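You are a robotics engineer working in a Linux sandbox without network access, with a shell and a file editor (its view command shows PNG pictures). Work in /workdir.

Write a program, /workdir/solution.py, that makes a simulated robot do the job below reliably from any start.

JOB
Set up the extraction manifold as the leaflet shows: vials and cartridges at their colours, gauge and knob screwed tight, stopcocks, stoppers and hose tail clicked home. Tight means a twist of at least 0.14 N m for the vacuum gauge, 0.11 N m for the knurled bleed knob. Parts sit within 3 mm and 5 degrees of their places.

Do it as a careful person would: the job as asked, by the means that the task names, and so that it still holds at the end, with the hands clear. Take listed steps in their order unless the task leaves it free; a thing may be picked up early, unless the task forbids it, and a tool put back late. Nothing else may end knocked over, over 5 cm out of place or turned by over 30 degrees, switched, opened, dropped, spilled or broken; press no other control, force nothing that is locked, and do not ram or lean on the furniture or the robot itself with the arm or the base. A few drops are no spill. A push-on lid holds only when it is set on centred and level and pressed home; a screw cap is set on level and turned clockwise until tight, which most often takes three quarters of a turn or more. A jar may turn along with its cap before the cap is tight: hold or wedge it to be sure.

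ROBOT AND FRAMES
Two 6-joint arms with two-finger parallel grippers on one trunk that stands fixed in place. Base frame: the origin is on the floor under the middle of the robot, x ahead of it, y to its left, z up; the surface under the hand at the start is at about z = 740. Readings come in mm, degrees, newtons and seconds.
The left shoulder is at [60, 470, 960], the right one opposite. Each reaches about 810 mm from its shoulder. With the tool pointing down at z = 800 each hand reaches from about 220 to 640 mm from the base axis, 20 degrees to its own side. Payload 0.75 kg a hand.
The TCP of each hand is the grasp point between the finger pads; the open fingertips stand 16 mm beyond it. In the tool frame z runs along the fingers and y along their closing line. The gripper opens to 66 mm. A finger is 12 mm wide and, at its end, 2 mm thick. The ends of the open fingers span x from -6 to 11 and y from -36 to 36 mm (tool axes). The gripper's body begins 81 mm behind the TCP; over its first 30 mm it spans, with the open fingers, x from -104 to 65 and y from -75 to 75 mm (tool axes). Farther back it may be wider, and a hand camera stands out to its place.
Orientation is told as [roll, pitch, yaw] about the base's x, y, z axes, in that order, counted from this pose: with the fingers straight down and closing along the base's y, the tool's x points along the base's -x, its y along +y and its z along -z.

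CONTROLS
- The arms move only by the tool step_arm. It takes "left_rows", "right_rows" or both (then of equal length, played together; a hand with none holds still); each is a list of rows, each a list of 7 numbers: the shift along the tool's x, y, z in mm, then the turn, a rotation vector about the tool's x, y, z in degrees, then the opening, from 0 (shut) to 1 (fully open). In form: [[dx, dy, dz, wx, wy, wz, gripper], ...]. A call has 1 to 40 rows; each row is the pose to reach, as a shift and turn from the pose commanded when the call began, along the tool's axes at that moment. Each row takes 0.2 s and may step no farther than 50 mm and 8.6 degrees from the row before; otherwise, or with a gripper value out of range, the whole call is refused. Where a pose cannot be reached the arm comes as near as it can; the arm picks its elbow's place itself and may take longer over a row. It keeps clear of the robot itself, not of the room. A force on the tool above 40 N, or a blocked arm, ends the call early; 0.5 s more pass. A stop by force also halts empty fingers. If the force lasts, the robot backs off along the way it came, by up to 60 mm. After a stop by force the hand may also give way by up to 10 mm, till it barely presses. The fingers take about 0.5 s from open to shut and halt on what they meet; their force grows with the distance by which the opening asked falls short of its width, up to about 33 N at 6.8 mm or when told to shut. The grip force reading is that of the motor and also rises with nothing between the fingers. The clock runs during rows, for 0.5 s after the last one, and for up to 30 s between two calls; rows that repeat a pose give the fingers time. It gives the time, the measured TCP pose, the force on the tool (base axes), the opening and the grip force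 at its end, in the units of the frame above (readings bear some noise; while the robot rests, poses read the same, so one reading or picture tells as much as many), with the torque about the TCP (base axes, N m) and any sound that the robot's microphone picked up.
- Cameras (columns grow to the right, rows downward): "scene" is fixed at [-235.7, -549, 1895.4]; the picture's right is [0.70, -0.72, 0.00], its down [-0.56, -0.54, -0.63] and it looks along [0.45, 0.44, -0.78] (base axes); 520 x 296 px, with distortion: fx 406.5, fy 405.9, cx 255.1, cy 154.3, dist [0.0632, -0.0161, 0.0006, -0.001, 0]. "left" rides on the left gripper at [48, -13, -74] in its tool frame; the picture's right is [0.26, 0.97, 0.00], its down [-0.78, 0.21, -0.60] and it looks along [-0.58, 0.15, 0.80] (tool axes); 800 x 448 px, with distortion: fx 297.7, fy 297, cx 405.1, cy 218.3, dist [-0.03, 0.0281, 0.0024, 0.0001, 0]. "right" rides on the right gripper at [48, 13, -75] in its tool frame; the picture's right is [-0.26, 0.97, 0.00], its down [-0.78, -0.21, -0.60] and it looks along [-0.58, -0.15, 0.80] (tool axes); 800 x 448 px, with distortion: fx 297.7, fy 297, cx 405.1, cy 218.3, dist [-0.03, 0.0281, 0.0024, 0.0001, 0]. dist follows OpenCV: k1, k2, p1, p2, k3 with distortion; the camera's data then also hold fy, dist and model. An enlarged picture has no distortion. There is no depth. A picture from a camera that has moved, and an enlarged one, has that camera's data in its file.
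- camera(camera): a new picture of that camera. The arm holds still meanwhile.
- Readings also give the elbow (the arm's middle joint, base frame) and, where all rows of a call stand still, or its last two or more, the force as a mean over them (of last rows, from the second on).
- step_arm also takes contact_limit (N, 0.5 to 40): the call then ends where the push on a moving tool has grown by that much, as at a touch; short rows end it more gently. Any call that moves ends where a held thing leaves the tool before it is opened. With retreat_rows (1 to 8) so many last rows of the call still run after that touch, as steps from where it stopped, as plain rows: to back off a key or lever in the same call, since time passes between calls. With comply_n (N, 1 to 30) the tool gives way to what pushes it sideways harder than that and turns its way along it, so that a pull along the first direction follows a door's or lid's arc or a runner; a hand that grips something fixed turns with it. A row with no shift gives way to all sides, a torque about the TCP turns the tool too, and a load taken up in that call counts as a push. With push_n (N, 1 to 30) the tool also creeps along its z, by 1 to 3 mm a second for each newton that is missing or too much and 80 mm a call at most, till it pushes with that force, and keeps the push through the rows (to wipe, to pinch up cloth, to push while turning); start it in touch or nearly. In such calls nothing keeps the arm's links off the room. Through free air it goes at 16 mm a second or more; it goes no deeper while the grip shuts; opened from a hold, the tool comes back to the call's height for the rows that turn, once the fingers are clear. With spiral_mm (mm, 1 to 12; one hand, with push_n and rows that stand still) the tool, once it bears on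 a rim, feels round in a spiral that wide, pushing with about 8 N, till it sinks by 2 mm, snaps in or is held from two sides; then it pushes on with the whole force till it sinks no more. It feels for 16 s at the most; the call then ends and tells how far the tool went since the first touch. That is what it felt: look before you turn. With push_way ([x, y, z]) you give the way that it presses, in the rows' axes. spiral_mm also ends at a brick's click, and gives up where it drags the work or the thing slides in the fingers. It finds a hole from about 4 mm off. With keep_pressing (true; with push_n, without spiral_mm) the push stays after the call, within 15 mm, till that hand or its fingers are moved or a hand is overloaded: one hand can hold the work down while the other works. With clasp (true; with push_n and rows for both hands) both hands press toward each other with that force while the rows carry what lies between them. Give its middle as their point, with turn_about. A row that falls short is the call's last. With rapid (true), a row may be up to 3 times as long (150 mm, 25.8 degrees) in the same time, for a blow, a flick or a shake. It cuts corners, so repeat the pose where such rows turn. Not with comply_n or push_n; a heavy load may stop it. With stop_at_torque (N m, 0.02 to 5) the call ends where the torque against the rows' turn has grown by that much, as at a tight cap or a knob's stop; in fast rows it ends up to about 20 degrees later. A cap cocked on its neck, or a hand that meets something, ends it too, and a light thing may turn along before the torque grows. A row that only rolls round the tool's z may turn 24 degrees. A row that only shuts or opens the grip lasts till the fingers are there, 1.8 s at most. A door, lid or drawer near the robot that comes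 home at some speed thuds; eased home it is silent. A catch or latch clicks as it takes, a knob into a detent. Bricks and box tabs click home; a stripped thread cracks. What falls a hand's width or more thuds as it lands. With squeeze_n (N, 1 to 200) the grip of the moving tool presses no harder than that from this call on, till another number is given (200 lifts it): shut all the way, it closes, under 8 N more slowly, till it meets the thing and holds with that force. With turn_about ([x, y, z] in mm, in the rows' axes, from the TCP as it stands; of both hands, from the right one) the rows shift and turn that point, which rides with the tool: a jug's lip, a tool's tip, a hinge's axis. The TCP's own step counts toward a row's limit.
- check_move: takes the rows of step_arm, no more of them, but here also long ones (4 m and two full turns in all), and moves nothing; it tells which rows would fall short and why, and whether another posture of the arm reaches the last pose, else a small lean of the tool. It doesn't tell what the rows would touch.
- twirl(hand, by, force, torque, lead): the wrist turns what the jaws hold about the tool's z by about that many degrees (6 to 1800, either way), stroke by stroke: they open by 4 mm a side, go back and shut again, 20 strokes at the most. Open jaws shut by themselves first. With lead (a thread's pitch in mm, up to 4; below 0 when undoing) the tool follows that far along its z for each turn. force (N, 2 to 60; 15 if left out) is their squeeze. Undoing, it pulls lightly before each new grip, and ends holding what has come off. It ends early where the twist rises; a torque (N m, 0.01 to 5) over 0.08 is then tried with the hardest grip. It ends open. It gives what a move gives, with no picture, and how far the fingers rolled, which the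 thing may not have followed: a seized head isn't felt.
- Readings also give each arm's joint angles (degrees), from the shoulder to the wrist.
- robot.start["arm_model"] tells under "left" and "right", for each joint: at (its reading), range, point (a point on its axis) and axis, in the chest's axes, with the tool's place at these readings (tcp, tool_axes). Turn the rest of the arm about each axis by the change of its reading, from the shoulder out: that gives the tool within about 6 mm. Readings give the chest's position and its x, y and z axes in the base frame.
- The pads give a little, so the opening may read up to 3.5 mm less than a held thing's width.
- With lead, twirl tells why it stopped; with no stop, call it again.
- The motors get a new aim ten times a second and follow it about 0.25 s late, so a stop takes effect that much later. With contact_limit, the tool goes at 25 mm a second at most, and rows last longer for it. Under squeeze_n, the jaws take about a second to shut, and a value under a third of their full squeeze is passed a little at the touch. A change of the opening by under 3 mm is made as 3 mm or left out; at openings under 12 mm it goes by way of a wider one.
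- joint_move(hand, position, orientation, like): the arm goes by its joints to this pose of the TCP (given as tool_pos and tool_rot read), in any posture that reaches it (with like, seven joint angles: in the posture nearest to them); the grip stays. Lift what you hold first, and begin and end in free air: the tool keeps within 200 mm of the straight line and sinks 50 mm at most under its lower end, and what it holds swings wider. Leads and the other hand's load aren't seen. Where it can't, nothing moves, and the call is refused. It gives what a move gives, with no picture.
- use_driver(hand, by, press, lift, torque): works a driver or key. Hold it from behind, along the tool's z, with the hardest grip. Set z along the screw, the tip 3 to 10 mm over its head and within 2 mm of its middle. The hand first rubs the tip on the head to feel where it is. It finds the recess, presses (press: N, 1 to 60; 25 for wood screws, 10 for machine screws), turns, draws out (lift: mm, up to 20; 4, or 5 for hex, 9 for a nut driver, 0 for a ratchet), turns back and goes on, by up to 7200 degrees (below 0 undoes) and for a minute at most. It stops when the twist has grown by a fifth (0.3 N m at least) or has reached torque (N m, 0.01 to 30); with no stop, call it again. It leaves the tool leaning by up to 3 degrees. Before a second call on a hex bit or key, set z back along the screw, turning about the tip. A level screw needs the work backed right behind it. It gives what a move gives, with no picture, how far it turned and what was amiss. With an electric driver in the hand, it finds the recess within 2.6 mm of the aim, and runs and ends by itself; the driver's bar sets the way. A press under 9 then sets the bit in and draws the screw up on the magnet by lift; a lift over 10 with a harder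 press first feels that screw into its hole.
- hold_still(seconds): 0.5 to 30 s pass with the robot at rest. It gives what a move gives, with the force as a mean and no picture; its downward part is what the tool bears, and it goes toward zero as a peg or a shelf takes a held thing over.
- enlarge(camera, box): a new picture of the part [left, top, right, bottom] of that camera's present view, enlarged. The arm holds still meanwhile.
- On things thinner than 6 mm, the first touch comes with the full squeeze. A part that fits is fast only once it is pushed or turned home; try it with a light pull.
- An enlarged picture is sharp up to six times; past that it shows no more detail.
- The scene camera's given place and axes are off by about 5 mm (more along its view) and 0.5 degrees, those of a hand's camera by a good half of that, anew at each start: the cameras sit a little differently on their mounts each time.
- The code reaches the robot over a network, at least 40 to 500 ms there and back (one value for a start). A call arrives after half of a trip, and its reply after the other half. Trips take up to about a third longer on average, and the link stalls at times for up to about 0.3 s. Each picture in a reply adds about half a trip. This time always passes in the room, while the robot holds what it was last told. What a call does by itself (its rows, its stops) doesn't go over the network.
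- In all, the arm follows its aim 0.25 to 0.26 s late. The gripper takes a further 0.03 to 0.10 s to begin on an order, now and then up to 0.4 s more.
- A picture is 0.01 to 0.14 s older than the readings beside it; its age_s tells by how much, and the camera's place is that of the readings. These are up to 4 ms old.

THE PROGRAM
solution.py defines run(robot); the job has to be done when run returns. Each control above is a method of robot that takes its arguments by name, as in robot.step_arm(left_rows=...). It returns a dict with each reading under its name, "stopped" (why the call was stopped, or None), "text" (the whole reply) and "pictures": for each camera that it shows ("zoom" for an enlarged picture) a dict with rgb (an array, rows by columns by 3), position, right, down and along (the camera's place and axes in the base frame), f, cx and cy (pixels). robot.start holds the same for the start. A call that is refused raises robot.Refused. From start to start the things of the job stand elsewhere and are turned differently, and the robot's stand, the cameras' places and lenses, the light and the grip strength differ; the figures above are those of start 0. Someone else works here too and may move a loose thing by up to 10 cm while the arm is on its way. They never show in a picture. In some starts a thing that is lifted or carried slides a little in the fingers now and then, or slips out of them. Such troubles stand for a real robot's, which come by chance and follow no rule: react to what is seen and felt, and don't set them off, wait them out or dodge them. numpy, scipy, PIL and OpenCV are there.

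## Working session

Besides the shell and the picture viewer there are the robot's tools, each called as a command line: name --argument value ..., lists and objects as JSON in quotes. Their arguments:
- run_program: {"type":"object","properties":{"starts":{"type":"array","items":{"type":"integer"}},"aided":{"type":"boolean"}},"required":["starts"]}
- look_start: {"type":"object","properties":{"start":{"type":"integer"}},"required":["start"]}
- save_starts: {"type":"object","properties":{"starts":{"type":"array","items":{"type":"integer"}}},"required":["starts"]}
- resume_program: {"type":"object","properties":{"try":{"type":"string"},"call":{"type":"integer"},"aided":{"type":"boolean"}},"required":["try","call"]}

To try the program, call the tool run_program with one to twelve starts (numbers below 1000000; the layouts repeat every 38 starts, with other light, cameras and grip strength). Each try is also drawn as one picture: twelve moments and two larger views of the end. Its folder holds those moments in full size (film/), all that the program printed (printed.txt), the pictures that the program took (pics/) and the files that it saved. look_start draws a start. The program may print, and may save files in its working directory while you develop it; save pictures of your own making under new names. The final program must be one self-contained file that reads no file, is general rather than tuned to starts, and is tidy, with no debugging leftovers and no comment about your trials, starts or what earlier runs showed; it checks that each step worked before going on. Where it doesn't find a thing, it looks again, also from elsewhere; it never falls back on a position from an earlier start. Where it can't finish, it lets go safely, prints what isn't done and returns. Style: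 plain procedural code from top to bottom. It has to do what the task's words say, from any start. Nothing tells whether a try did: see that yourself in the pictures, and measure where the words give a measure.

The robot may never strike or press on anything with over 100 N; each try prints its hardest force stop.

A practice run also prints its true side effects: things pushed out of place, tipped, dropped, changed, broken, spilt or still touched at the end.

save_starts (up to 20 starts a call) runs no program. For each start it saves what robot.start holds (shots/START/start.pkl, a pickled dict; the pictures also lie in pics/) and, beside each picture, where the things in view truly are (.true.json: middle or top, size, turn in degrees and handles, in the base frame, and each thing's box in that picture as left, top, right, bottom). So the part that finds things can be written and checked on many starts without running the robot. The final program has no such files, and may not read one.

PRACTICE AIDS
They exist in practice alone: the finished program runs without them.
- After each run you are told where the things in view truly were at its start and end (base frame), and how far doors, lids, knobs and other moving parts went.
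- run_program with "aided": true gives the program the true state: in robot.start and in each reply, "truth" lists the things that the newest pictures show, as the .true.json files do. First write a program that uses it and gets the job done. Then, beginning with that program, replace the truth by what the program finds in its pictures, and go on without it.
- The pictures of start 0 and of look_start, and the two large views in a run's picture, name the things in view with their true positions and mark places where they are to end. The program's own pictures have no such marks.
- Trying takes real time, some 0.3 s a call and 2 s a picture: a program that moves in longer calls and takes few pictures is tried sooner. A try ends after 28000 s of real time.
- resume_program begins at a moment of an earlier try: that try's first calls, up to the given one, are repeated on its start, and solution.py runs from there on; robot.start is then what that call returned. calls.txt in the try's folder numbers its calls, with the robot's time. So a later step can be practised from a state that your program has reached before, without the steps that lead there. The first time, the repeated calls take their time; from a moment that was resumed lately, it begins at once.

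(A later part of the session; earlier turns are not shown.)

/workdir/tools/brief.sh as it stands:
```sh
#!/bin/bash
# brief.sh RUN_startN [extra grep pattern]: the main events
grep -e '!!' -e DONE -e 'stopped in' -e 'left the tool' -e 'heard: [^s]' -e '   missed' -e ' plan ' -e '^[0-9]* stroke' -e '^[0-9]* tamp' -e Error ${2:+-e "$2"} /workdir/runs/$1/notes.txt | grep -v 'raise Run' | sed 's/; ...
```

run_program --starts '[27,28,29,31,32,33,34,35,36,37,62,64]'

```text
start 27: the program ran to its end; ended at 1977 s after 967 calls; force stops 0; side effects: none; picture: runs/030_start27/film.png
truly, at the start (base frame, mm): glass manifold chamber middle [423.0, 57.0, 797.0], turned 112.0 degrees; vial carrier middle [279.0, 389.0, 788.0], turned -89.0 degrees; manifold cover middle [636.0, 449.0, 772.0], turned -97.0 degrees; red collection vial middle [522.0, 327.0, 786.0], turned -81.0 degrees; red extraction cartridge middle [608.0, -240.0, 782.0], turned -106.0 degrees; yellow collection vial middle [477.0, 499.0, 786.0], turned 74.0 degrees; yellow extraction cartridge middle [682.0, -214.0, 782.0], turned 161.0 degrees; green collection vial middle [404.0, 334.0, 786.0], turned -80.0 degrees; green extraction cartridge middle [600.0, -191.0, 752.0], turned 80.0 degrees; blue collection vial middle [383.0, 463.0, 786.0], turned 67.0 degrees; blue extraction cartridge middle [505.0, -277.0, 790.0], turned -90.0 degrees; stopcock middle [441.0, -189.0, 769.0], turned -90.0 degrees; stopcock middle [441.0, -233.0, 769.0], turned -90.0 degrees; stopcock middle [441.0, -277.0, 769.0], turned -90.0 degrees; stopcock middle [546.0, -391.0, 745.0], turned -9.0 degrees; port stopper middle [406.0, -150.0, 746.0], turned -180.0 degrees
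truly, at the end (base frame, mm): glass manifold chamber middle [415.0, 62.0, 797.0], turned 114.0 degrees; vial carrier middle [437.0, 14.0, 796.0], turned 114.0 degrees; manifold cover middle [438.0, 14.0, 863.0], turned 114.0 degrees; red extraction cartridge middle [472.0, -63.0, 942.0], turned -7.0 degrees; yellow extraction cartridge middle [454.0, -23.0, 942.0], turned 178.0 degrees; green extraction cartridge middle [421.0, 51.0, 942.0], turned 147.0 degrees; blue collection vial middle [403.0, 90.0, 798.0], turned 92.0 degrees; blue extraction cartridge middle [403.0, 91.0, 942.0], turned 172.0 degrees; stopcock middle [425.0, 52.0, 890.0], turned 112.0 degrees; stopcock middle [458.0, -21.0, 890.0], turned 116.0 degrees; stopcock middle [476.0, -61.0, 890.0], turned 113.0 degrees; stopcock middle [407.0, 92.0, 890.0], turned 114.0 degrees; port stopper middle [379.0, 56.0, 884.0], turned -134.0 degrees
cpu 174 calls 967 MB 283

start 28: the program ran to its end; ended at 1529 s after 744 calls; force stops 0; side effects: none; picture: runs/030_start28/film.png
truly, at the start (base frame, mm): glass manifold chamber middle [405.0, 216.0, 797.0], turned 142.0 degrees; vial carrier middle [273.0, 598.0, 788.0], turned -94.0 degrees; manifold cover middle [578.0, 574.0, 772.0], turned -175.0 degrees; red collection vial middle [401.0, 517.0, 786.0], turned -86.0 degrees; red extraction cartridge middle [467.0, -134.0, 790.0], turned -94.0 degrees; yellow collection vial middle [514.0, 707.0, 786.0], turned 122.0 degrees; yellow extraction cartridge middle [626.0, -145.0, 782.0], turned -83.0 degrees; green collection vial middle [421.0, 455.0, 786.0], turned 165.0 degrees; green extraction cartridge middle [510.0, -119.0, 782.0], turned 85.0 degrees; blue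 collection vial middle [412.0, 616.0, 786.0], turned 107.0 degrees; blue extraction cartridge middle [560.0, -188.0, 752.0], turned 79.0 degrees; stopcock middle [407.0, -85.0, 769.0], turned -94.0 degrees; stopcock middle [404.0, -129.0, 769.0], turned -94.0 degrees; stopcock middle [400.0, -173.0, 769.0], turned -94.0 degrees; stopcock middle [397.0, -217.0, 769.0], turned -94.0 degrees; port stopper middle [536.0, -12.0, 746.0], turned 174.0 degrees
truly, at the end (base frame, mm): glass manifold chamber middle [402.0, 216.0, 797.0], turned 142.0 degrees; vial carrier middle [445.0, 183.0, 796.0], turned 142.0 degrees; manifold cover middle [444.0, 183.0, 863.0], turned 142.0 degrees; red collection vial middle [510.0, 131.0, 798.0], turned -57.0 degrees; red extraction cartridge middle [467.0, -134.0, 790.0], turned -94.0 degrees; yellow extraction cartridge middle [626.0, -145.0, 782.0], turned -83.0 degrees; green extraction cartridge middle [510.0, -119.0, 782.0], turned 85.0 degrees; blue extraction cartridge middle [560.0, -188.0, 752.0], turned 79.0 degrees; stopcock middle [407.0, -85.0, 769.0], turned -94.0 degrees; stopcock middle [404.0, -129.0, 769.0], turned -94.0 degrees; stopcock middle [400.0, -173.0, 769.0], turned -94.0 degrees; stopcock middle [397.0, -217.0, 769.0], turned -94.0 degrees; port stopper middle [615.0, -77.0, 746.0], turned 4.0 degrees; port stopper middle [470.0, 116.0, 884.0], turned 18.0 degrees; vacuum gauge middle [286.0, 272.0, 799.0], turned -106.0 degrees; knurled bleed knob middle [337.0, 308.0, 792.0], turned -94.0 degrees
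STOP the fingers missed the stopper ['stopper', 'stopcock', 'stopcock', 'stopcock', 'stopcock', 'red cartridge', 'yellow cartridge', 'green cartridge', 'blue cartridge']
cpu 167 calls 744 MB 285

start 29: the program ran to its end; ended at 2206 s after 1080 calls; force stops 0; side effects: none; picture: runs/030_start29/film.png
truly, at the start (base frame, mm): glass manifold chamber middle [481.0, 174.0, 797.0], turned -89.0 degrees; vial carrier middle [271.0, 516.0, 788.0], turned -94.0 degrees; manifold cover middle [691.0, 552.0, 772.0], turned -3.0 degrees; red collection vial middle [373.0, 391.0, 786.0], turned 139.0 degrees; red extraction cartridge middle [505.0, -133.0, 790.0], turned -90.0 degrees; yellow collection vial middle [439.0, 615.0, 786.0], turned 72.0 degrees; yellow extraction cartridge middle [598.0, -229.0, 752.0], turned -93.0 degrees; green collection vial middle [361.0, 253.0, 786.0], turned -83.0 degrees; green extraction cartridge middle [505.0, -38.0, 782.0], turned 79.0 degrees; blue collection vial middle [479.0, 428.0, 786.0], turned -65.0 degrees; blue extraction cartridge middle [619.0, -105.0, 782.0], turned -42.0 degrees; stopcock middle [441.0, -89.0, 769.0], turned -90.0 degrees; stopcock middle [441.0, -133.0, 769.0], turned -90.0 degrees; stopcock middle [441.0, -177.0, 769.0], turned -90.0 degrees; stopcock middle [496.0, -275.0, 745.0], turned -85.0 degrees; port stopper middle [377.0, 83.0, 746.0], turned 83.0 degrees
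truly, at the end (base frame, mm): glass manifold chamber middle [471.0, 192.0, 797.0], turned -92.0 degrees; vial carrier middle [473.0, 247.0, 796.0], turned -92.0 degrees; manifold cover middle [474.0, 245.0, 863.0], turned -93.0 degrees; red extraction cartridge middle [478.0, 329.0, 942.0], turned 46.0 degrees; yellow extraction cartridge middle [476.0, 285.0, 942.0], turned 171.0 degrees; green extraction cartridge middle [472.0, 205.0, 942.0], turned 0.0 degrees; blue collection vial middle [470.0, 164.0, 798.0], turned -73.0 degrees; blue extraction cartridge middle [470.0, 162.0, 942.0], turned -40.0 degrees; stopcock middle [466.0, 161.0, 890.0], turned -90.0 degrees; stopcock middle [472.0, 285.0, 890.0], turned -92.0 degrees; stopcock middle [468.0, 206.0, 890.0], turned -94.0 degrees; stopcock middle [474.0, 329.0, 890.0], turned -93.0 degrees; port stopper middle [513.0, 306.0, 884.0], turned 56.0 degrees; port stopper middle [507.0, 182.0, 884.0], turned 45.0 degrees; vacuum gauge middle [494.0, 65.0, 799.0], turned 132.0 degrees; knurled bleed knob middle [434.0, 85.0, 792.0], turned 38.0 degrees
cpu 159 calls 1080 MB 281

start 31: the program ran to its end; ended at 1473 s after 693 calls; force stops 0; side effects: none; picture: runs/030_start31/film.png
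truly, at the start (base frame, mm): glass manifold chamber middle [360.0, 144.0, 797.0], turned -89.0 degrees; vial carrier middle [257.0, 510.0, 788.0], turned -88.0 degrees; manifold cover middle [588.0, 558.0, 772.0], turned -155.0 degrees; red collection vial middle [468.0, 398.0, 786.0], turned -52.0 degrees; red extraction cartridge middle [539.0, -174.0, 782.0], turned -75.0 degrees; yellow collection vial middle [345.0, 567.0, 786.0], turned -160.0 degrees; yellow extraction cartridge middle [674.0, -131.0, 782.0], turned 118.0 degrees; green collection vial middle [524.0, 338.0, 786.0], turned -154.0 degrees; green extraction cartridge middle [493.0, -17.0, 782.0], turned -24.0 degrees; blue collection vial middle [410.0, 415.0, 786.0], turned -59.0 degrees; blue extraction cartridge middle [450.0, -199.0, 790.0], turned -85.0 degrees; stopcock middle [379.0, -117.0, 769.0], turned -85.0 degrees; stopcock middle [382.0, -161.0, 769.0], turned -85.0 degrees; stopcock middle [386.0, -205.0, 769.0], turned -85.0 degrees; stopcock middle [545.0, -244.0, 745.0], turned -179.0 degrees; port stopper middle [323.0, -122.0, 763.0], turned -85.0 degrees
truly, at the end (base frame, mm): glass manifold chamber middle [360.0, 145.0, 797.0], turned -90.0 degrees; vial carrier middle [254.0, 513.0, 788.0], turned -87.0 degrees; manifold cover middle [588.0, 558.0, 772.0], turned -155.0 degrees; red collection vial middle [468.0, 398.0, 786.0], turned -52.0 degrees; red extraction cartridge middle [539.0, -174.0, 782.0], turned -75.0 degrees; yellow collection vial middle [345.0, 567.0, 786.0], turned -160.0 degrees; yellow extraction cartridge middle [674.0, -131.0, 782.0], turned 118.0 degrees; green collection vial middle [524.0, 338.0, 786.0], turned -154.0 degrees; green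 extraction cartridge middle [493.0, -17.0, 782.0], turned -24.0 degrees; blue collection vial middle [410.0, 415.0, 786.0], turned -59.0 degrees; blue extraction cartridge middle [450.0, -199.0, 790.0], turned -85.0 degrees; stopcock middle [379.0, -117.0, 769.0], turned -85.0 degrees; stopcock middle [382.0, -161.0, 769.0], turned -85.0 degrees; stopcock middle [386.0, -205.0, 769.0], turned -85.0 degrees; stopcock middle [545.0, -244.0, 745.0], turned -179.0 degrees; vacuum gauge middle [389.0, 19.0, 799.0], turned 63.0 degrees
STOP no free way for the left arm ['carrier', 'red vial', 'yellow vial', 'green vial', 'blue vial', 'cover', 'stopper', 'stopper', 'stopcock', 'stopcock', 'stopcock', 'stopcock', 'red cartridge', 'yellow cartridge', 'green cartridge', 'blue cartridge']
cpu 155 calls 693 MB 294

start 32: the program ran to its end; ended at 2156 s after 1013 calls; force stops 0; side effects: none; picture: runs/030_start32/film.png
truly, at the start (base frame, mm): glass manifold chamber middle [469.0, 236.0, 797.0], turned -98.0 degrees; vial carrier middle [276.0, 648.0, 788.0], turned -92.0 degrees; manifold cover middle [584.0, 584.0, 772.0], turned 95.0 degrees; red collection vial middle [324.0, 480.0, 786.0], turned -23.0 degrees; red extraction cartridge middle [505.0, -33.0, 790.0], turned -90.0 degrees; yellow collection vial middle [446.0, 674.0, 786.0], turned 139.0 degrees; yellow extraction cartridge middle [505.0, -205.0, 782.0], turned -77.0 degrees; green collection vial middle [428.0, 500.0, 786.0], turned 147.0 degrees; green extraction cartridge middle [601.0, 122.0, 782.0], turned 99.0 degrees; blue collection vial middle [390.0, 611.0, 786.0], turned -20.0 degrees; blue extraction cartridge middle [670.0, -64.0, 782.0], turned 130.0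 degrees; stopcock middle [441.0, 11.0, 769.0], turned -90.0 degrees; stopcock middle [441.0, -33.0, 769.0], turned -90.0 degrees; stopcock middle [441.0, -77.0, 769.0], turned -90.0 degrees; stopcock middle [374.0, -179.0, 745.0], turned 161.0 degrees; port stopper middle [385.0, 11.0, 763.0], turned -90.0 degrees
truly, at the end (base frame, mm): glass manifold chamber middle [464.0, 236.0, 797.0], turned -99.0 degrees; vial carrier middle [473.0, 289.0, 796.0], turned -99.0 degrees; manifold cover middle [472.0, 290.0, 863.0], turned -99.0 degrees; red collection vial middle [485.0, 372.0, 798.0], turned 179.0 degrees; red extraction cartridge middle [486.0, 373.0, 942.0], turned -164.0 degrees; yellow extraction cartridge middle [479.0, 330.0, 942.0], turned -91.0 degrees; green extraction cartridge middle [466.0, 251.0, 942.0], turned 88.0 degrees; blue extraction cartridge middle [459.0, 208.0, 942.0], turned -179.0 degrees; stopcock middle [455.0, 208.0, 890.0], turned -100.0 degrees; stopcock middle [462.0, 251.0, 890.0], turned -99.0 degrees; stopcock middle [475.0, 330.0, 890.0], turned -98.0 degrees; stopcock middle [482.0, 374.0, 890.0], turned -96.0 degrees; port stopper middle [518.0, 346.0, 884.0], turned 124.0 degrees; port stopper middle [498.0, 223.0, 884.0], turned -52.0 degrees; vacuum gauge middle [472.0, 108.0, 799.0], turned -134.0 degrees; knurled bleed knob middle [415.0, 135.0, 792.0], turned 22.0 degrees
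cpu 155 calls 1013 MB 281

start 33: the program ran to its end; ended at 2146 s after 1019 calls; force stops 0; side effects: none; picture: runs/030_start33/film.png
truly, at the start (base frame, mm): glass manifold chamber middle [414.0, 142.0, 797.0], turned 128.0 degrees; vial carrier middle [257.0, 555.0, 788.0], turned -100.0 degrees; manifold cover middle [525.0, 577.0, 772.0], turned 168.0 degrees; red collection vial middle [545.0, 379.0, 786.0], turned 58.0 degrees; red extraction cartridge middle [455.0, -133.0, 790.0], turned -90.0 degrees; yellow collection vial middle [364.0, 618.0, 786.0], turned -81.0 degrees; yellow extraction cartridge middle [434.0, -336.0, 782.0], turned -61.0 degrees; green collection vial middle [384.0, 405.0, 786.0], turned 160.0 degrees; green extraction cartridge middle [529.0, -105.0, 782.0], turned 175.0 degrees; blue collection vial middle [391.0, 464.0, 786.0], turned -65.0 degrees; blue extraction cartridge middle [598.0, -54.0, 782.0], turned -151.0 degrees; stopcock middle [391.0, -89.0, 769.0], turned -90.0 degrees; stopcock middle [391.0, -133.0, 769.0], turned -90.0 degrees; stopcock middle [391.0, -177.0, 769.0], turned -90.0 degrees; stopcock middle [231.0, -259.0, 745.0], turned 73.0 degrees; port stopper middle [335.0, -89.0, 763.0], turned -90.0 degrees
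truly, at the end (base frame, mm): glass manifold chamber middle [408.0, 148.0, 797.0], turned 129.0 degrees; vial carrier middle [442.0, 106.0, 796.0], turned 129.0 degrees; manifold cover middle [441.0, 106.0, 863.0], turned 129.0 degrees; red extraction cartridge middle [494.0, 41.0, 942.0], turned -19.0 degrees; yellow extraction cartridge middle [466.0, 75.0, 942.0], turned -171.0 degrees; green extraction cartridge middle [416.0, 137.0, 942.0], turned 129.0 degrees; blue collection vial middle [389.0, 172.0, 798.0], turned -110.0 degrees; blue extraction cartridge middle [388.0, 171.0, 942.0], turned -175.0 degrees; stopcock middle [419.0, 140.0, 890.0], turned 129.0 degrees; stopcock middle [469.0, 77.0, 890.0], turned 130.0 degrees; stopcock middle [392.0, 174.0, 890.0], turned 125.0 degrees; port stopper middle [374.0, 131.0, 884.0], turned -52.0 degrees; port stopper middle [452.0, 35.0, 884.0], turned 46.0 degrees; vacuum gauge middle [307.0, 228.0, 799.0], turned -113.0 degrees; knurled bleed knob middle [365.0, 252.0, 792.0], turned -99.0 degrees; hose tail middle [336.0, 288.0, 799.0], turned 77.0 degrees
cpu 173 calls 1019 MB 281

start 34: the program ran to its end; ended at 2389 s after 1058 calls; force stops 0; side effects: none; picture: runs/030_start34/film.png
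truly, at the start (base frame, mm): glass manifold chamber middle [377.0, 64.0, 797.0], turned -89.0 degrees; vial carrier middle [285.0, 398.0, 788.0], turned -96.0 degrees; manifold cover middle [560.0, 244.0, 772.0], turned -102.0 degrees; red collection vial middle [390.0, 391.0, 786.0], turned -5.0 degrees; red extraction cartridge middle [677.0, -205.0, 782.0], turned -159.0 degrees; yellow collection vial middle [467.0, 491.0, 786.0], turned 101.0 degrees; yellow extraction cartridge middle [614.0, -327.0, 782.0], turned -77.0 degrees; green collection vial middle [268.0, 139.0, 786.0], turned -101.0 degrees; green extraction cartridge middle [595.0, -139.0, 782.0], turned 168.0 degrees; blue collection vial middle [481.0, 418.0, 786.0], turned -52.0 degrees; blue extraction cartridge middle [622.0, -249.0, 782.0], turned -179.0 degrees; stopcock middle [506.0, -69.0, 745.0], turned -170.0 degrees; stopcock middle [441.0, -233.0, 769.0], turned -90.0 degrees; stopcock middle [441.0, -277.0, 769.0], turned -90.0 degrees; stopcock middle [418.0, -424.0, 745.0], turned 141.0 degrees; port stopper middle [414.0, -142.0, 746.0], turned 43.0 degrees
truly, at the end (base frame, mm): glass manifold chamber middle [375.0, 62.0, 797.0], turned -90.0 degrees; vial carrier middle [375.0, 117.0, 796.0], turned -90.0 degrees; manifold cover middle [375.0, 116.0, 863.0], turned -90.0 degrees; red extraction cartridge middle [376.0, 200.0, 942.0], turned -68.0 degrees; yellow extraction cartridge middle [375.0, 156.0, 942.0], turned -126.0 degrees; green extraction cartridge middle [375.0, 76.0, 942.0], turned -144.0 degrees; blue extraction cartridge middle [374.0, 32.0, 942.0], turned -112.0 degrees; stopcock middle [371.0, 156.0, 890.0], turned -91.0 degrees; stopcock middle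 [372.0, 200.0, 890.0], turned -99.0 degrees; port stopper middle [411.0, 54.0, 884.0], turned 160.0 degrees; vacuum gauge middle [403.0, -64.0, 799.0], turned -112.0 degrees; knurled bleed knob middle [343.0, -46.0, 792.0], turned -153.0 degrees; hose tail middle [343.0, -92.0, 799.0], turned -37.0 degrees
cpu 176 calls 1058 MB 290

start 35: the program ran to its end; ended at 2162 s after 1118 calls; force stops 0; side effects: none; picture: runs/030_start35/film.png
truly, at the start (base frame, mm): glass manifold chamber middle [441.0, 262.0, 797.0], turned 90.0 degrees; vial carrier middle [283.0, 639.0, 788.0], turned -95.0 degrees; manifold cover middle [631.0, 688.0, 772.0], turned -73.0 degrees; red collection vial middle [399.0, 507.0, 786.0], turned 64.0 degrees; red extraction cartridge middle [505.0, -33.0, 790.0], turned -90.0 degrees; yellow collection vial middle [395.0, 739.0, 786.0], turned 105.0 degrees; yellow extraction cartridge middle [496.0, -209.0, 752.0], turned -166.0 degrees; green collection vial middle [470.0, 543.0, 786.0], turned 131.0 degrees; green extraction cartridge middle [586.0, 136.0, 782.0], turned -62.0 degrees; blue collection vial middle [458.0, 684.0, 786.0], turned -59.0 degrees; blue extraction cartridge middle [646.0, -48.0, 782.0], turned 175.0 degrees; stopcock middle [298.0, 176.0, 745.0], turned 107.0 degrees; stopcock middle [441.0, -33.0, 769.0], turned -90.0 degrees; stopcock middle [441.0, -77.0, 769.0], turned -90.0 degrees; stopcock middle [423.0, -186.0, 745.0], turned 73.0 degrees; port stopper middle [385.0, 11.0, 763.0], turned -90.0 degrees
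truly, at the end (base frame, mm): glass manifold chamber middle [439.0, 262.0, 797.0], turned 91.0 degrees; vial carrier middle [439.0, 209.0, 796.0], turned 90.0 degrees; manifold cover middle [439.0, 208.0, 863.0], turned 91.0 degrees; red extraction cartridge middle [441.0, 124.0, 942.0], turned -110.0 degrees; yellow extraction cartridge middle [440.0, 168.0, 942.0], turned 76.0 degrees; green extraction cartridge middle [439.0, 248.0, 942.0], turned -29.0 degrees; blue collection vial middle [438.0, 293.0, 798.0], turned 98.0 degrees; blue extraction cartridge middle [438.0, 292.0, 942.0], turned -154.0 degrees; stopcock middle [443.0, 248.0, 890.0], turned 91.0 degrees; stopcock middle [445.0, 124.0, 890.0], turned 91.0 degrees; stopcock middle [444.0, 168.0, 890.0], turned 91.0 degrees; stopcock middle [442.0, 292.0, 890.0], turned 90.0 degrees; port stopper middle [402.0, 269.0, 884.0], turned -152.0 degrees; port stopper middle [404.0, 145.0, 884.0], turned 87.0 degrees; vacuum gauge middle [408.0, 387.0, 799.0], turned -161.0 degrees; knurled bleed knob middle [469.0, 370.0, 792.0], turned -105.0 degrees
cpu 175 calls 1118 MB 295

start 36: the program ran to its end; ended at 779 s after 350 calls; force stops 1, the hardest at 40 N; side effects: none; picture: runs/030_start36/film.png
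truly, at the start (base frame, mm): glass manifold chamber middle [400.0, 185.0, 797.0], turned -25.0 degrees; vial carrier middle [264.0, 446.0, 788.0], turned -89.0 degrees; manifold cover middle [500.0, 587.0, 772.0], turned 86.0 degrees; red collection vial middle [387.0, 549.0, 786.0], turned -112.0 degrees; red extraction cartridge middle [569.0, -52.0, 782.0], turned -7.0 degrees; yellow collection vial middle [338.0, 664.0, 786.0], turned 136.0 degrees; yellow extraction cartridge middle [581.0, -195.0, 782.0], turned -107.0 degrees; green collection vial middle [385.0, 357.0, 786.0], turned 5.0 degrees; green extraction cartridge middle [548.0, -17.0, 752.0], turned 100.0 degrees; blue collection vial middle [284.0, 591.0, 786.0], turned -11.0 degrees; blue extraction cartridge middle [616.0, -115.0, 782.0], turned -163.0 degrees; stopcock middle [368.0, 7.0, 745.0], turned 100.0 degrees; stopcock middle [391.0, -83.0, 769.0], turned -90.0 degrees; stopcock middle [391.0, -127.0, 769.0], turned -90.0 degrees; stopcock middle [426.0, -247.0, 745.0], turned 80.0 degrees; port stopper middle [286.0, 33.0, 746.0], turned -146.0 degrees
truly, at the end (base frame, mm): glass manifold chamber middle [398.0, 186.0, 797.0], turned -25.0 degrees; vial carrier middle [264.0, 446.0, 788.0], turned -89.0 degrees; manifold cover middle [500.0, 587.0, 772.0], turned 86.0 degrees; red collection vial middle [387.0, 549.0, 786.0], turned -112.0 degrees; red extraction cartridge middle [569.0, -52.0, 782.0], turned -7.0 degrees; yellow collection vial middle [338.0, 664.0, 786.0], turned 136.0 degrees; yellow extraction cartridge middle [581.0, -195.0, 782.0], turned -107.0 degrees; green collection vial middle [385.0, 357.0, 786.0], turned 5.0 degrees; green extraction cartridge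 middle [548.0, -17.0, 752.0], turned 100.0 degrees; blue collection vial middle [284.0, 591.0, 786.0], turned -11.0 degrees; blue extraction cartridge middle [616.0, -115.0, 782.0], turned -163.0 degrees; stopcock middle [368.0, 7.0, 745.0], turned 100.0 degrees; stopcock middle [392.0, -83.0, 769.0], turned -90.0 degrees; stopcock middle [392.0, -127.0, 769.0], turned -90.0 degrees; stopcock middle [426.0, -247.0, 745.0], turned 80.0 degrees; port stopper middle [286.0, 33.0, 746.0], turned -146.0 degrees
STOP there is no grip for the knob ['knob', 'carrier', 'red vial', 'yellow vial', 'green vial', 'blue vial', 'cover', 'stopper', 'stopper', 'stopcock', 'stopcock', 'stopcock', 'stopcock', 'red cartridge', 'yellow cartridge', 'green cartridge', 'blue cartridge']
cpu 122 calls 350 MB 284

start 37: the program ran to its end; ended at 113 s after 62 calls; force stops 0; side effects: none; picture: runs/030_start37/film.png
truly, at the start (base frame, mm): glass manifold chamber middle [450.0, 209.0, 797.0], turned 152.0 degrees; vial carrier middle [280.0, 484.0, 788.0], turned -81.0 degrees; manifold cover middle [586.0, 593.0, 772.0], turned -136.0 degrees; red collection vial middle [458.0, 388.0, 786.0], turned -63.0 degrees; red extraction cartridge middle [471.0, -62.0, 782.0], turned 46.0 degrees; yellow collection vial middle [341.0, 640.0, 786.0], turned -106.0 degrees; yellow extraction cartridge middle [512.0, -310.0, 782.0], turned -56.0 degrees; green collection vial middle [376.0, 423.0, 786.0], turned 153.0 degrees; green extraction cartridge middle [547.0, -23.0, 782.0], turned -116.0 degrees; blue collection vial middle [399.0, 586.0, 786.0], turned 16.0 degrees; blue extraction cartridge middle [632.0, -210.0, 782.0], turned 38.0 degrees; stopcock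 middle [429.0, -138.0, 769.0], turned -96.0 degrees; stopcock middle [425.0, -182.0, 769.0], turned -96.0 degrees; stopcock middle [420.0, -226.0, 769.0], turned -96.0 degrees; stopcock middle [416.0, -270.0, 769.0], turned -96.0 degrees; port stopper middle [332.0, -64.0, 746.0], turned -174.0 degrees
truly, at the end (base frame, mm): glass manifold chamber middle [450.0, 209.0, 797.0], turned 152.0 degrees; vial carrier middle [280.0, 484.0, 788.0], turned -81.0 degrees; manifold cover middle [586.0, 593.0, 772.0], turned -136.0 degrees; red collection vial middle [458.0, 388.0, 786.0], turned -63.0 degrees; red extraction cartridge middle [471.0, -62.0, 782.0], turned 46.0 degrees; yellow collection vial middle [341.0, 640.0, 786.0], turned -106.0 degrees; yellow extraction cartridge middle [512.0, -310.0, 782.0], turned -56.0 degrees; green collection vial middle [376.0, 423.0, 786.0], turned 153.0 degrees; green extraction cartridge middle [547.0, -23.0, 782.0], turned -116.0 degrees; blue collection vial middle [399.0, 586.0, 786.0], turned 16.0 degrees; blue extraction cartridge middle [632.0, -210.0, 782.0], turned 38.0 degrees; stopcock middle [429.0, -138.0, 769.0], turned -96.0 degrees; stopcock middle [425.0, -182.0, 769.0], turned -96.0 degrees; stopcock middle [420.0, -226.0, 769.0], turned -96.0 degrees; stopcock middle [416.0, -270.0, 769.0], turned -96.0 degrees; port stopper middle [332.0, -64.0, 746.0], turned -174.0 degrees
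lib.Trouble: not found: carrier

cpu 13 calls 62 MB 177

start 62: the program ran to its end; ended at 2420 s after 1202 calls; force stops 0; side effects: none; picture: runs/030_start62/film.png
truly, at the start (base frame, mm): glass manifold chamber middle [479.0, 91.0, 797.0], turned -90.0 degrees; vial carrier middle [284.0, 386.0, 788.0], turned -91.0 degrees; manifold cover middle [614.0, 449.0, 772.0], turned 17.0 degrees; red collection vial middle [369.0, 401.0, 786.0], turned -112.0 degrees; red extraction cartridge middle [505.0, -233.0, 790.0], turned -90.0 degrees; yellow collection vial middle [433.0, 632.0, 786.0], turned 168.0 degrees; yellow extraction cartridge middle [616.0, -269.0, 782.0], turned 159.0 degrees; green collection vial middle [409.0, 352.0, 786.0], turned -177.0 degrees; green extraction cartridge middle [604.0, -162.0, 782.0], turned -18.0 degrees; blue collection vial middle [329.0, 550.0, 786.0], turned -81.0 degrees; blue extraction cartridge middle [662.0, -210.0, 782.0], turned 55.0 degrees; stopcock middle [590.0, -5.0, 745.0], turned -134.0 degrees; stopcock middle [441.0, -233.0, 769.0], turned -90.0 degrees; stopcock middle [441.0, -277.0, 769.0], turned -90.0 degrees; stopcock middle [602.0, -365.0, 745.0], turned -31.0 degrees; port stopper middle [385.0, -233.0, 763.0], turned -90.0 degrees
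truly, at the end (base frame, mm): glass manifold chamber middle [440.0, 93.0, 797.0], turned -104.0 degrees; vial carrier middle [453.0, 147.0, 796.0], turned -104.0 degrees; manifold cover middle [453.0, 144.0, 863.0], turned -104.0 degrees; red extraction cartridge middle [473.0, 226.0, 942.0], turned 43.0 degrees; yellow extraction cartridge middle [463.0, 183.0, 942.0], turned 129.0 degrees; green extraction cartridge middle [443.0, 105.0, 942.0], turned 76.0 degrees; blue extraction cartridge middle [433.0, 63.0, 942.0], turned 38.0 degrees; stopcock middle [429.0, 64.0, 890.0], turned -104.0 degrees; stopcock middle [440.0, 107.0, 890.0], turned -104.0 degrees; port stopper middle [503.0, 196.0, 884.0], turned 62.0 degrees; port stopper middle [473.0, 76.0, 884.0], turned -136.0 degrees; vacuum gauge middle [437.0, -36.0, 799.0], turned -117.0 degrees; knurled bleed knob middle [384.0, -4.0, 792.0], turned -40.0 degrees; hose tail middle [373.0, -49.0, 799.0], turned -65.0 degrees
cpu 195 calls 1202 MB 298

start 64: the program ran to its end; ended at 2035 s after 1023 calls; force stops 0; side effects: none; picture: runs/030_start64/film.png
truly, at the start (base frame, mm): glass manifold chamber middle [479.0, 268.0, 797.0], turned -127.0 degrees; vial carrier middle [277.0, 606.0, 788.0], turned -93.0 degrees; manifold cover middle [633.0, 641.0, 772.0], turned 27.0 degrees; red collection vial middle [464.0, 629.0, 786.0], turned -128.0 degrees; red extraction cartridge middle [591.0, 10.0, 752.0], turned 97.0 degrees; yellow collection vial middle [417.0, 827.0, 786.0], turned 115.0 degrees; yellow extraction cartridge middle [601.0, -166.0, 782.0], turned 17.0 degrees; green collection vial middle [299.0, 440.0, 786.0], turned -105.0 degrees; green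 extraction cartridge middle [602.0, 36.0, 783.0], turned -150.0 degrees; blue collection vial middle [401.0, 565.0, 786.0], turned 163.0 degrees; blue extraction cartridge middle [640.0, -23.0, 757.0], turned -91.0 degrees; stopcock middle [441.0, 11.0, 769.0], turned -90.0 degrees; stopcock middle [441.0, -33.0, 769.0], turned -90.0 degrees; stopcock middle [441.0, -77.0, 769.0], turned -90.0 degrees; stopcock middle [461.0, -194.0, 745.0], turned 176.0 degrees; port stopper middle [385.0, 11.0, 763.0], turned -90.0 degrees
truly, at the end (base frame, mm): glass manifold chamber middle [477.0, 268.0, 797.0], turned -127.0 degrees; vial carrier middle [508.0, 310.0, 796.0], turned -127.0 degrees; manifold cover middle [509.0, 311.0, 863.0], turned -127.0 degrees; red collection vial middle [559.0, 376.0, 798.0], turned -109.0 degrees; red extraction cartridge middle [560.0, 378.0, 942.0], turned -120.0 degrees; yellow collection vial middle [532.0, 342.0, 798.0], turned -2.0 degrees; yellow extraction cartridge middle [534.0, 343.0, 942.0], turned 92.0 degrees; green extraction cartridge middle [485.0, 280.0, 942.0], turned -152.0 degrees; blue collection vial middle [457.0, 245.0, 798.0], turned -53.0 degrees; blue extraction cartridge middle [459.0, 245.0, 942.0], turned -59.0 degrees; stopcock middle [482.0, 282.0, 890.0], turned -128.0 degrees; stopcock middle [531.0, 346.0, 890.0], turned -128.0 degrees; stopcock middle [557.0, 381.0, 890.0], turned -127.0 degrees; stopcock middle [455.0, 247.0, 890.0], turned -127.0 degrees; port stopper middle [576.0, 339.0, 884.0], turned -24.0 degrees; port stopper middle [500.0, 240.0, 884.0], turned 42.0 degrees
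cpu 168 calls 1023 MB 282
```

```bash
cd /workdir; for n in 28 31 36; do echo "=== $n"; W=120 tools/brief.sh 030_start$n | tail -4 | cut -c1-1800; done; echo; cat runs/030_start37/notes.txt | cut -c1-150 | tail -20
```

```text
=== 28
 1168 plan blue vial left tilt 0 h83 total 2.54 ; -> 1210
 1210 plan cover left tilt 0 h50.75 total 1.66 ; -> 1267
 1267 plan stopper left tilt 30 h21.50 total 4.04 ; -> 1312
 1324 plan stopper right tilt -120 h14.50 total 20.77 ('lying', ([307., 13., 746.])); 1346 !! the stopper is not where it was; 1376 !! there is no grip for the stopper;******* 1484 plan stopper right tilt 100 h11 total 27.51 ('lying', ([290., -27., 746.])); 1516 >> 737 the held thing left the tool; 1516 !! the fingers missed the stopper; 1516 !! STOP the fingers missed the stopper;
=== 31
 269 plan hose tail right tilt 0 h11 total 4.18 ; 327 tamp right 0 0.38; -> 356
 356 plan gauge right tilt 10 h23.40 total 2.22 ; 361 !! the gauge is not where it was; 387 plan gauge right tilt 10 h23.40 total 2.37 ; 433 stroke gauge left 4.51 285 0 0; -> 570
 570 plan knob right tilt 10 h20 total 3.37 ; missed 3.38; 633 stroke knob right 8.91 90 20 0; -> 935
 935 plan carrier left tilt 0 h71 total 1.97 ; 973 !! no free way for the left arm; 994 plan carrier left tilt 0 h71 total 1.94 ; 1024 !! no free way for the left arm; 1046 plan carrier left tilt 0 h71 total 1.95 ; 1077 !! no free way for the left arm; 1096 plan carrier left tilt 0 h71 total 2.00 ; 1129 !! no free way for the left arm; 1151 plan carrier left tilt 0 h71 total 2.01 ; 1183 !! no free way for the left arm; 1205 plan carrier left tilt 0 h71 total 1.99 ; 1235 !! no free way for the left arm; 1255 plan carrier left tilt 0 h71 total 1.96 ; 1288 !! no free way for the left arm; 1310 plan carrier left tilt 0 h71 total 1.95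 ; 1343 !! no free way for the left arm; 1363 plan carrier left tilt 0 h71 total 1.96 ; 1392 !! no free way for the left arm; 1414 plan carrier left tilt 0 h71 total 2.01 ; 1449 !! no free way for the left arm; 1449 !! STOP no free way for the left arm;
=== 36
 262 plan hose tail right tilt -100 h7.25 total 23.53 ('leaning', ([ 309., -128., 768.])); 314 plan hose tail right tilt 60 h27 total 14.18 ; 361 tamp left -10 0.69; -> 394
 394 plan gauge left tilt 40 h33 total 6.19 ; 434 stroke gauge left 4.61 285 0 0; -> 586
 621 !! there is no grip for the knob;***** 734 >> 327 the force on the tool passed its limit at 40 N (the readings are from after the stop); 734 !! the right hand was stopped: the force on the tool passed its limit at 40 N (the readings are from after the stop); 746 !! there is no grip for the knob;** 769 !! STOP there is no grip for the knob;

22 found tray 0 right 0.72 [214] [ 399.79 -179.04  743.86] -95.64
22 found cover 0 left 0.75 [173] [602.26 602.75 747.76] -138.56
47 found chamber 3 right 0.81 [165] [492.93 173.92 733.08] 153.20
113 Traceback (most recent call last):
  File "/workdir/tools/live.py", line 38, in run
    try: fn(Rec(robot))
         ~~^^^^^^^^^^^^
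  File "solution.py", line 7, in run
    else: begin(robot); survey(); save_warm()
                        ~~~~~~^^
  File "/workdir/src/72_parts.py", line 142, in survey
    find_plates()
    ~~~~~~~~~~~^^
  File "/workdir/src/70_survey.py", line 172, in find_plates
    raise Trouble("not found: " + ", ".join(kind for kind in PLATES if not known(kind)))
lib.Trouble: not found: carrier
```

```bash
cd /workdir; grep -c "heard: .*pop" runs/030_*/notes.txt | tr '\n' ' '; for n in 34 33 32 29; do echo "== $n"; grep -e 'off stopcock' -e DONE -e pop -e 'plan stopcock' -e 'tamp' -e '!!' runs/030_start$n/notes.txt | sed 's/  */ /g' | grep -B1 -e 'DONE stopcock' -e pop | grep -v -e '^--' -e DONE | cut -c1-100; done
```

```text
runs/030_start27/notes.txt:0 runs/030_start28/notes.txt:0 runs/030_start29/notes.txt:0 runs/030_start31/notes.txt:0 runs/030_start32/notes.txt:0 runs/030_start33/notes.txt:0 runs/030_start34/notes.txt:0 runs/030_start35/notes.txt:0 runs/030_start36/notes.txt:0 runs/030_start37/notes.txt:0 runs/030_start62/notes.txt:0 runs/030_start64/notes.txt:0 == 34
1749 off stopcock [-0.27 0.41 -0.06 -1.26 -0. -0.12]
1807 off stopcock [-0.34 -0.44 0.1 -0.72 -0.84 -0.46]
1973 off stopcock [-0.23 1.03 0.18 -0.3 0.19 -0.49]
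2104 off stopcock [-1.49 0.64 0.52 0.27 0.36 -0.13]
== 33
1648 tamp left 20 1.44
1734 off stopcock [ 0.3 0.4 -0.37 0.07 0.22 0.34]
1794 off stopcock [-0.37 0.2 0.08 -0.86 0.31 0.05]
1912 off stopcock [-0.21 0.04 0.14 -0.95 0.19 -3.99]
== 32
1511 off stopcock [-0.23 -0.13 -0.05 -0.93 0.23 -0.45]
1569 off stopcock [ 0.18 0.69 0.25 -0.68 0.47 -0.77]
1642 off stopcock [ 0.78 -0.24 -0.01 -0.91 0.58 -0.12]
1826 tamp left 0 0.46
== 29
1502 off stopcock [-0.34 -0.5 -0.08 -0.81 0.62 0.67]
1608 off stopcock [ 0.55 0.45 0.2 -0.68 -0.01 -0.4 ]
1715 off stopcock [ 0.29 0.3 0.02 -0.6 -0.14 0.03]
1850 tamp left 0 0.47
```

```bash
cd /workdir; wc -l src/*.py; ls; ls tools; ls -d runs/* 2>/dev/null | tail -20
```

```text
    15 src/00_head.py
   162 src/10_maths.py
   158 src/20_shapes.py
   247 src/30_views.py
   103 src/40_calib.py
   237 src/50_find.py
   187 src/60_move.py
   173 src/65_room.py
   260 src/70_survey.py
   163 src/72_parts.py
   211 src/75_grips.py
   489 src/80_handle.py
    93 src/85_slide.py
   341 src/90_job.py
  2839 total
cal1.pkl
notes.txt
pics
runs
shots
solution.py
src
start0
tools
v
__pycache__
ana.py
brief.sh
build.py
cal1.py
cal2.py
calls.py
collect.py
dev.py
ed.py
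ev.sh
exp19.py
gripsheet.py
handviews.py
held.py
layouts.py
lib.py
live.py
mkwarm.py
mock.py
mont.py
nt.sh
partsheet.py
plateviews.py
recal.py
refits.py
show.py
t_aim.py
t_aim2.py
t_aim3.py
t_all.py
t_axial.py
t_cart.py
t_ch.py
t_cock.py
t_cock2.py
t_depth.py
t_far.py
t_hyst.py
t_leaf.py
t_link.py
t_lurch.py
t_mem.py
t_model.py
t_parts.py
t_plan.py
t_plates.py
t_reach.py
t_seek.py
t_shove.py
t_shut.py
t_slide.py
t_slip.py
t_stand.py
t_stiff.py
t_stiff2.py
t_survey.py
t_vial.py
t_yaw.py
top.py
topview.py
runs/W_start27
runs/W_start28
runs/W_start29
runs/W_start3
runs/W_start30
runs/W_start31
runs/W_start32
runs/W_start33
runs/W_start34
runs/W_start35
runs/W_start36
runs/W_start4
runs/W_start40
runs/W_start5
runs/W_start6
runs/W_start62
runs/W_start64
runs/W_start7
runs/W_start8
runs/W_start9
```

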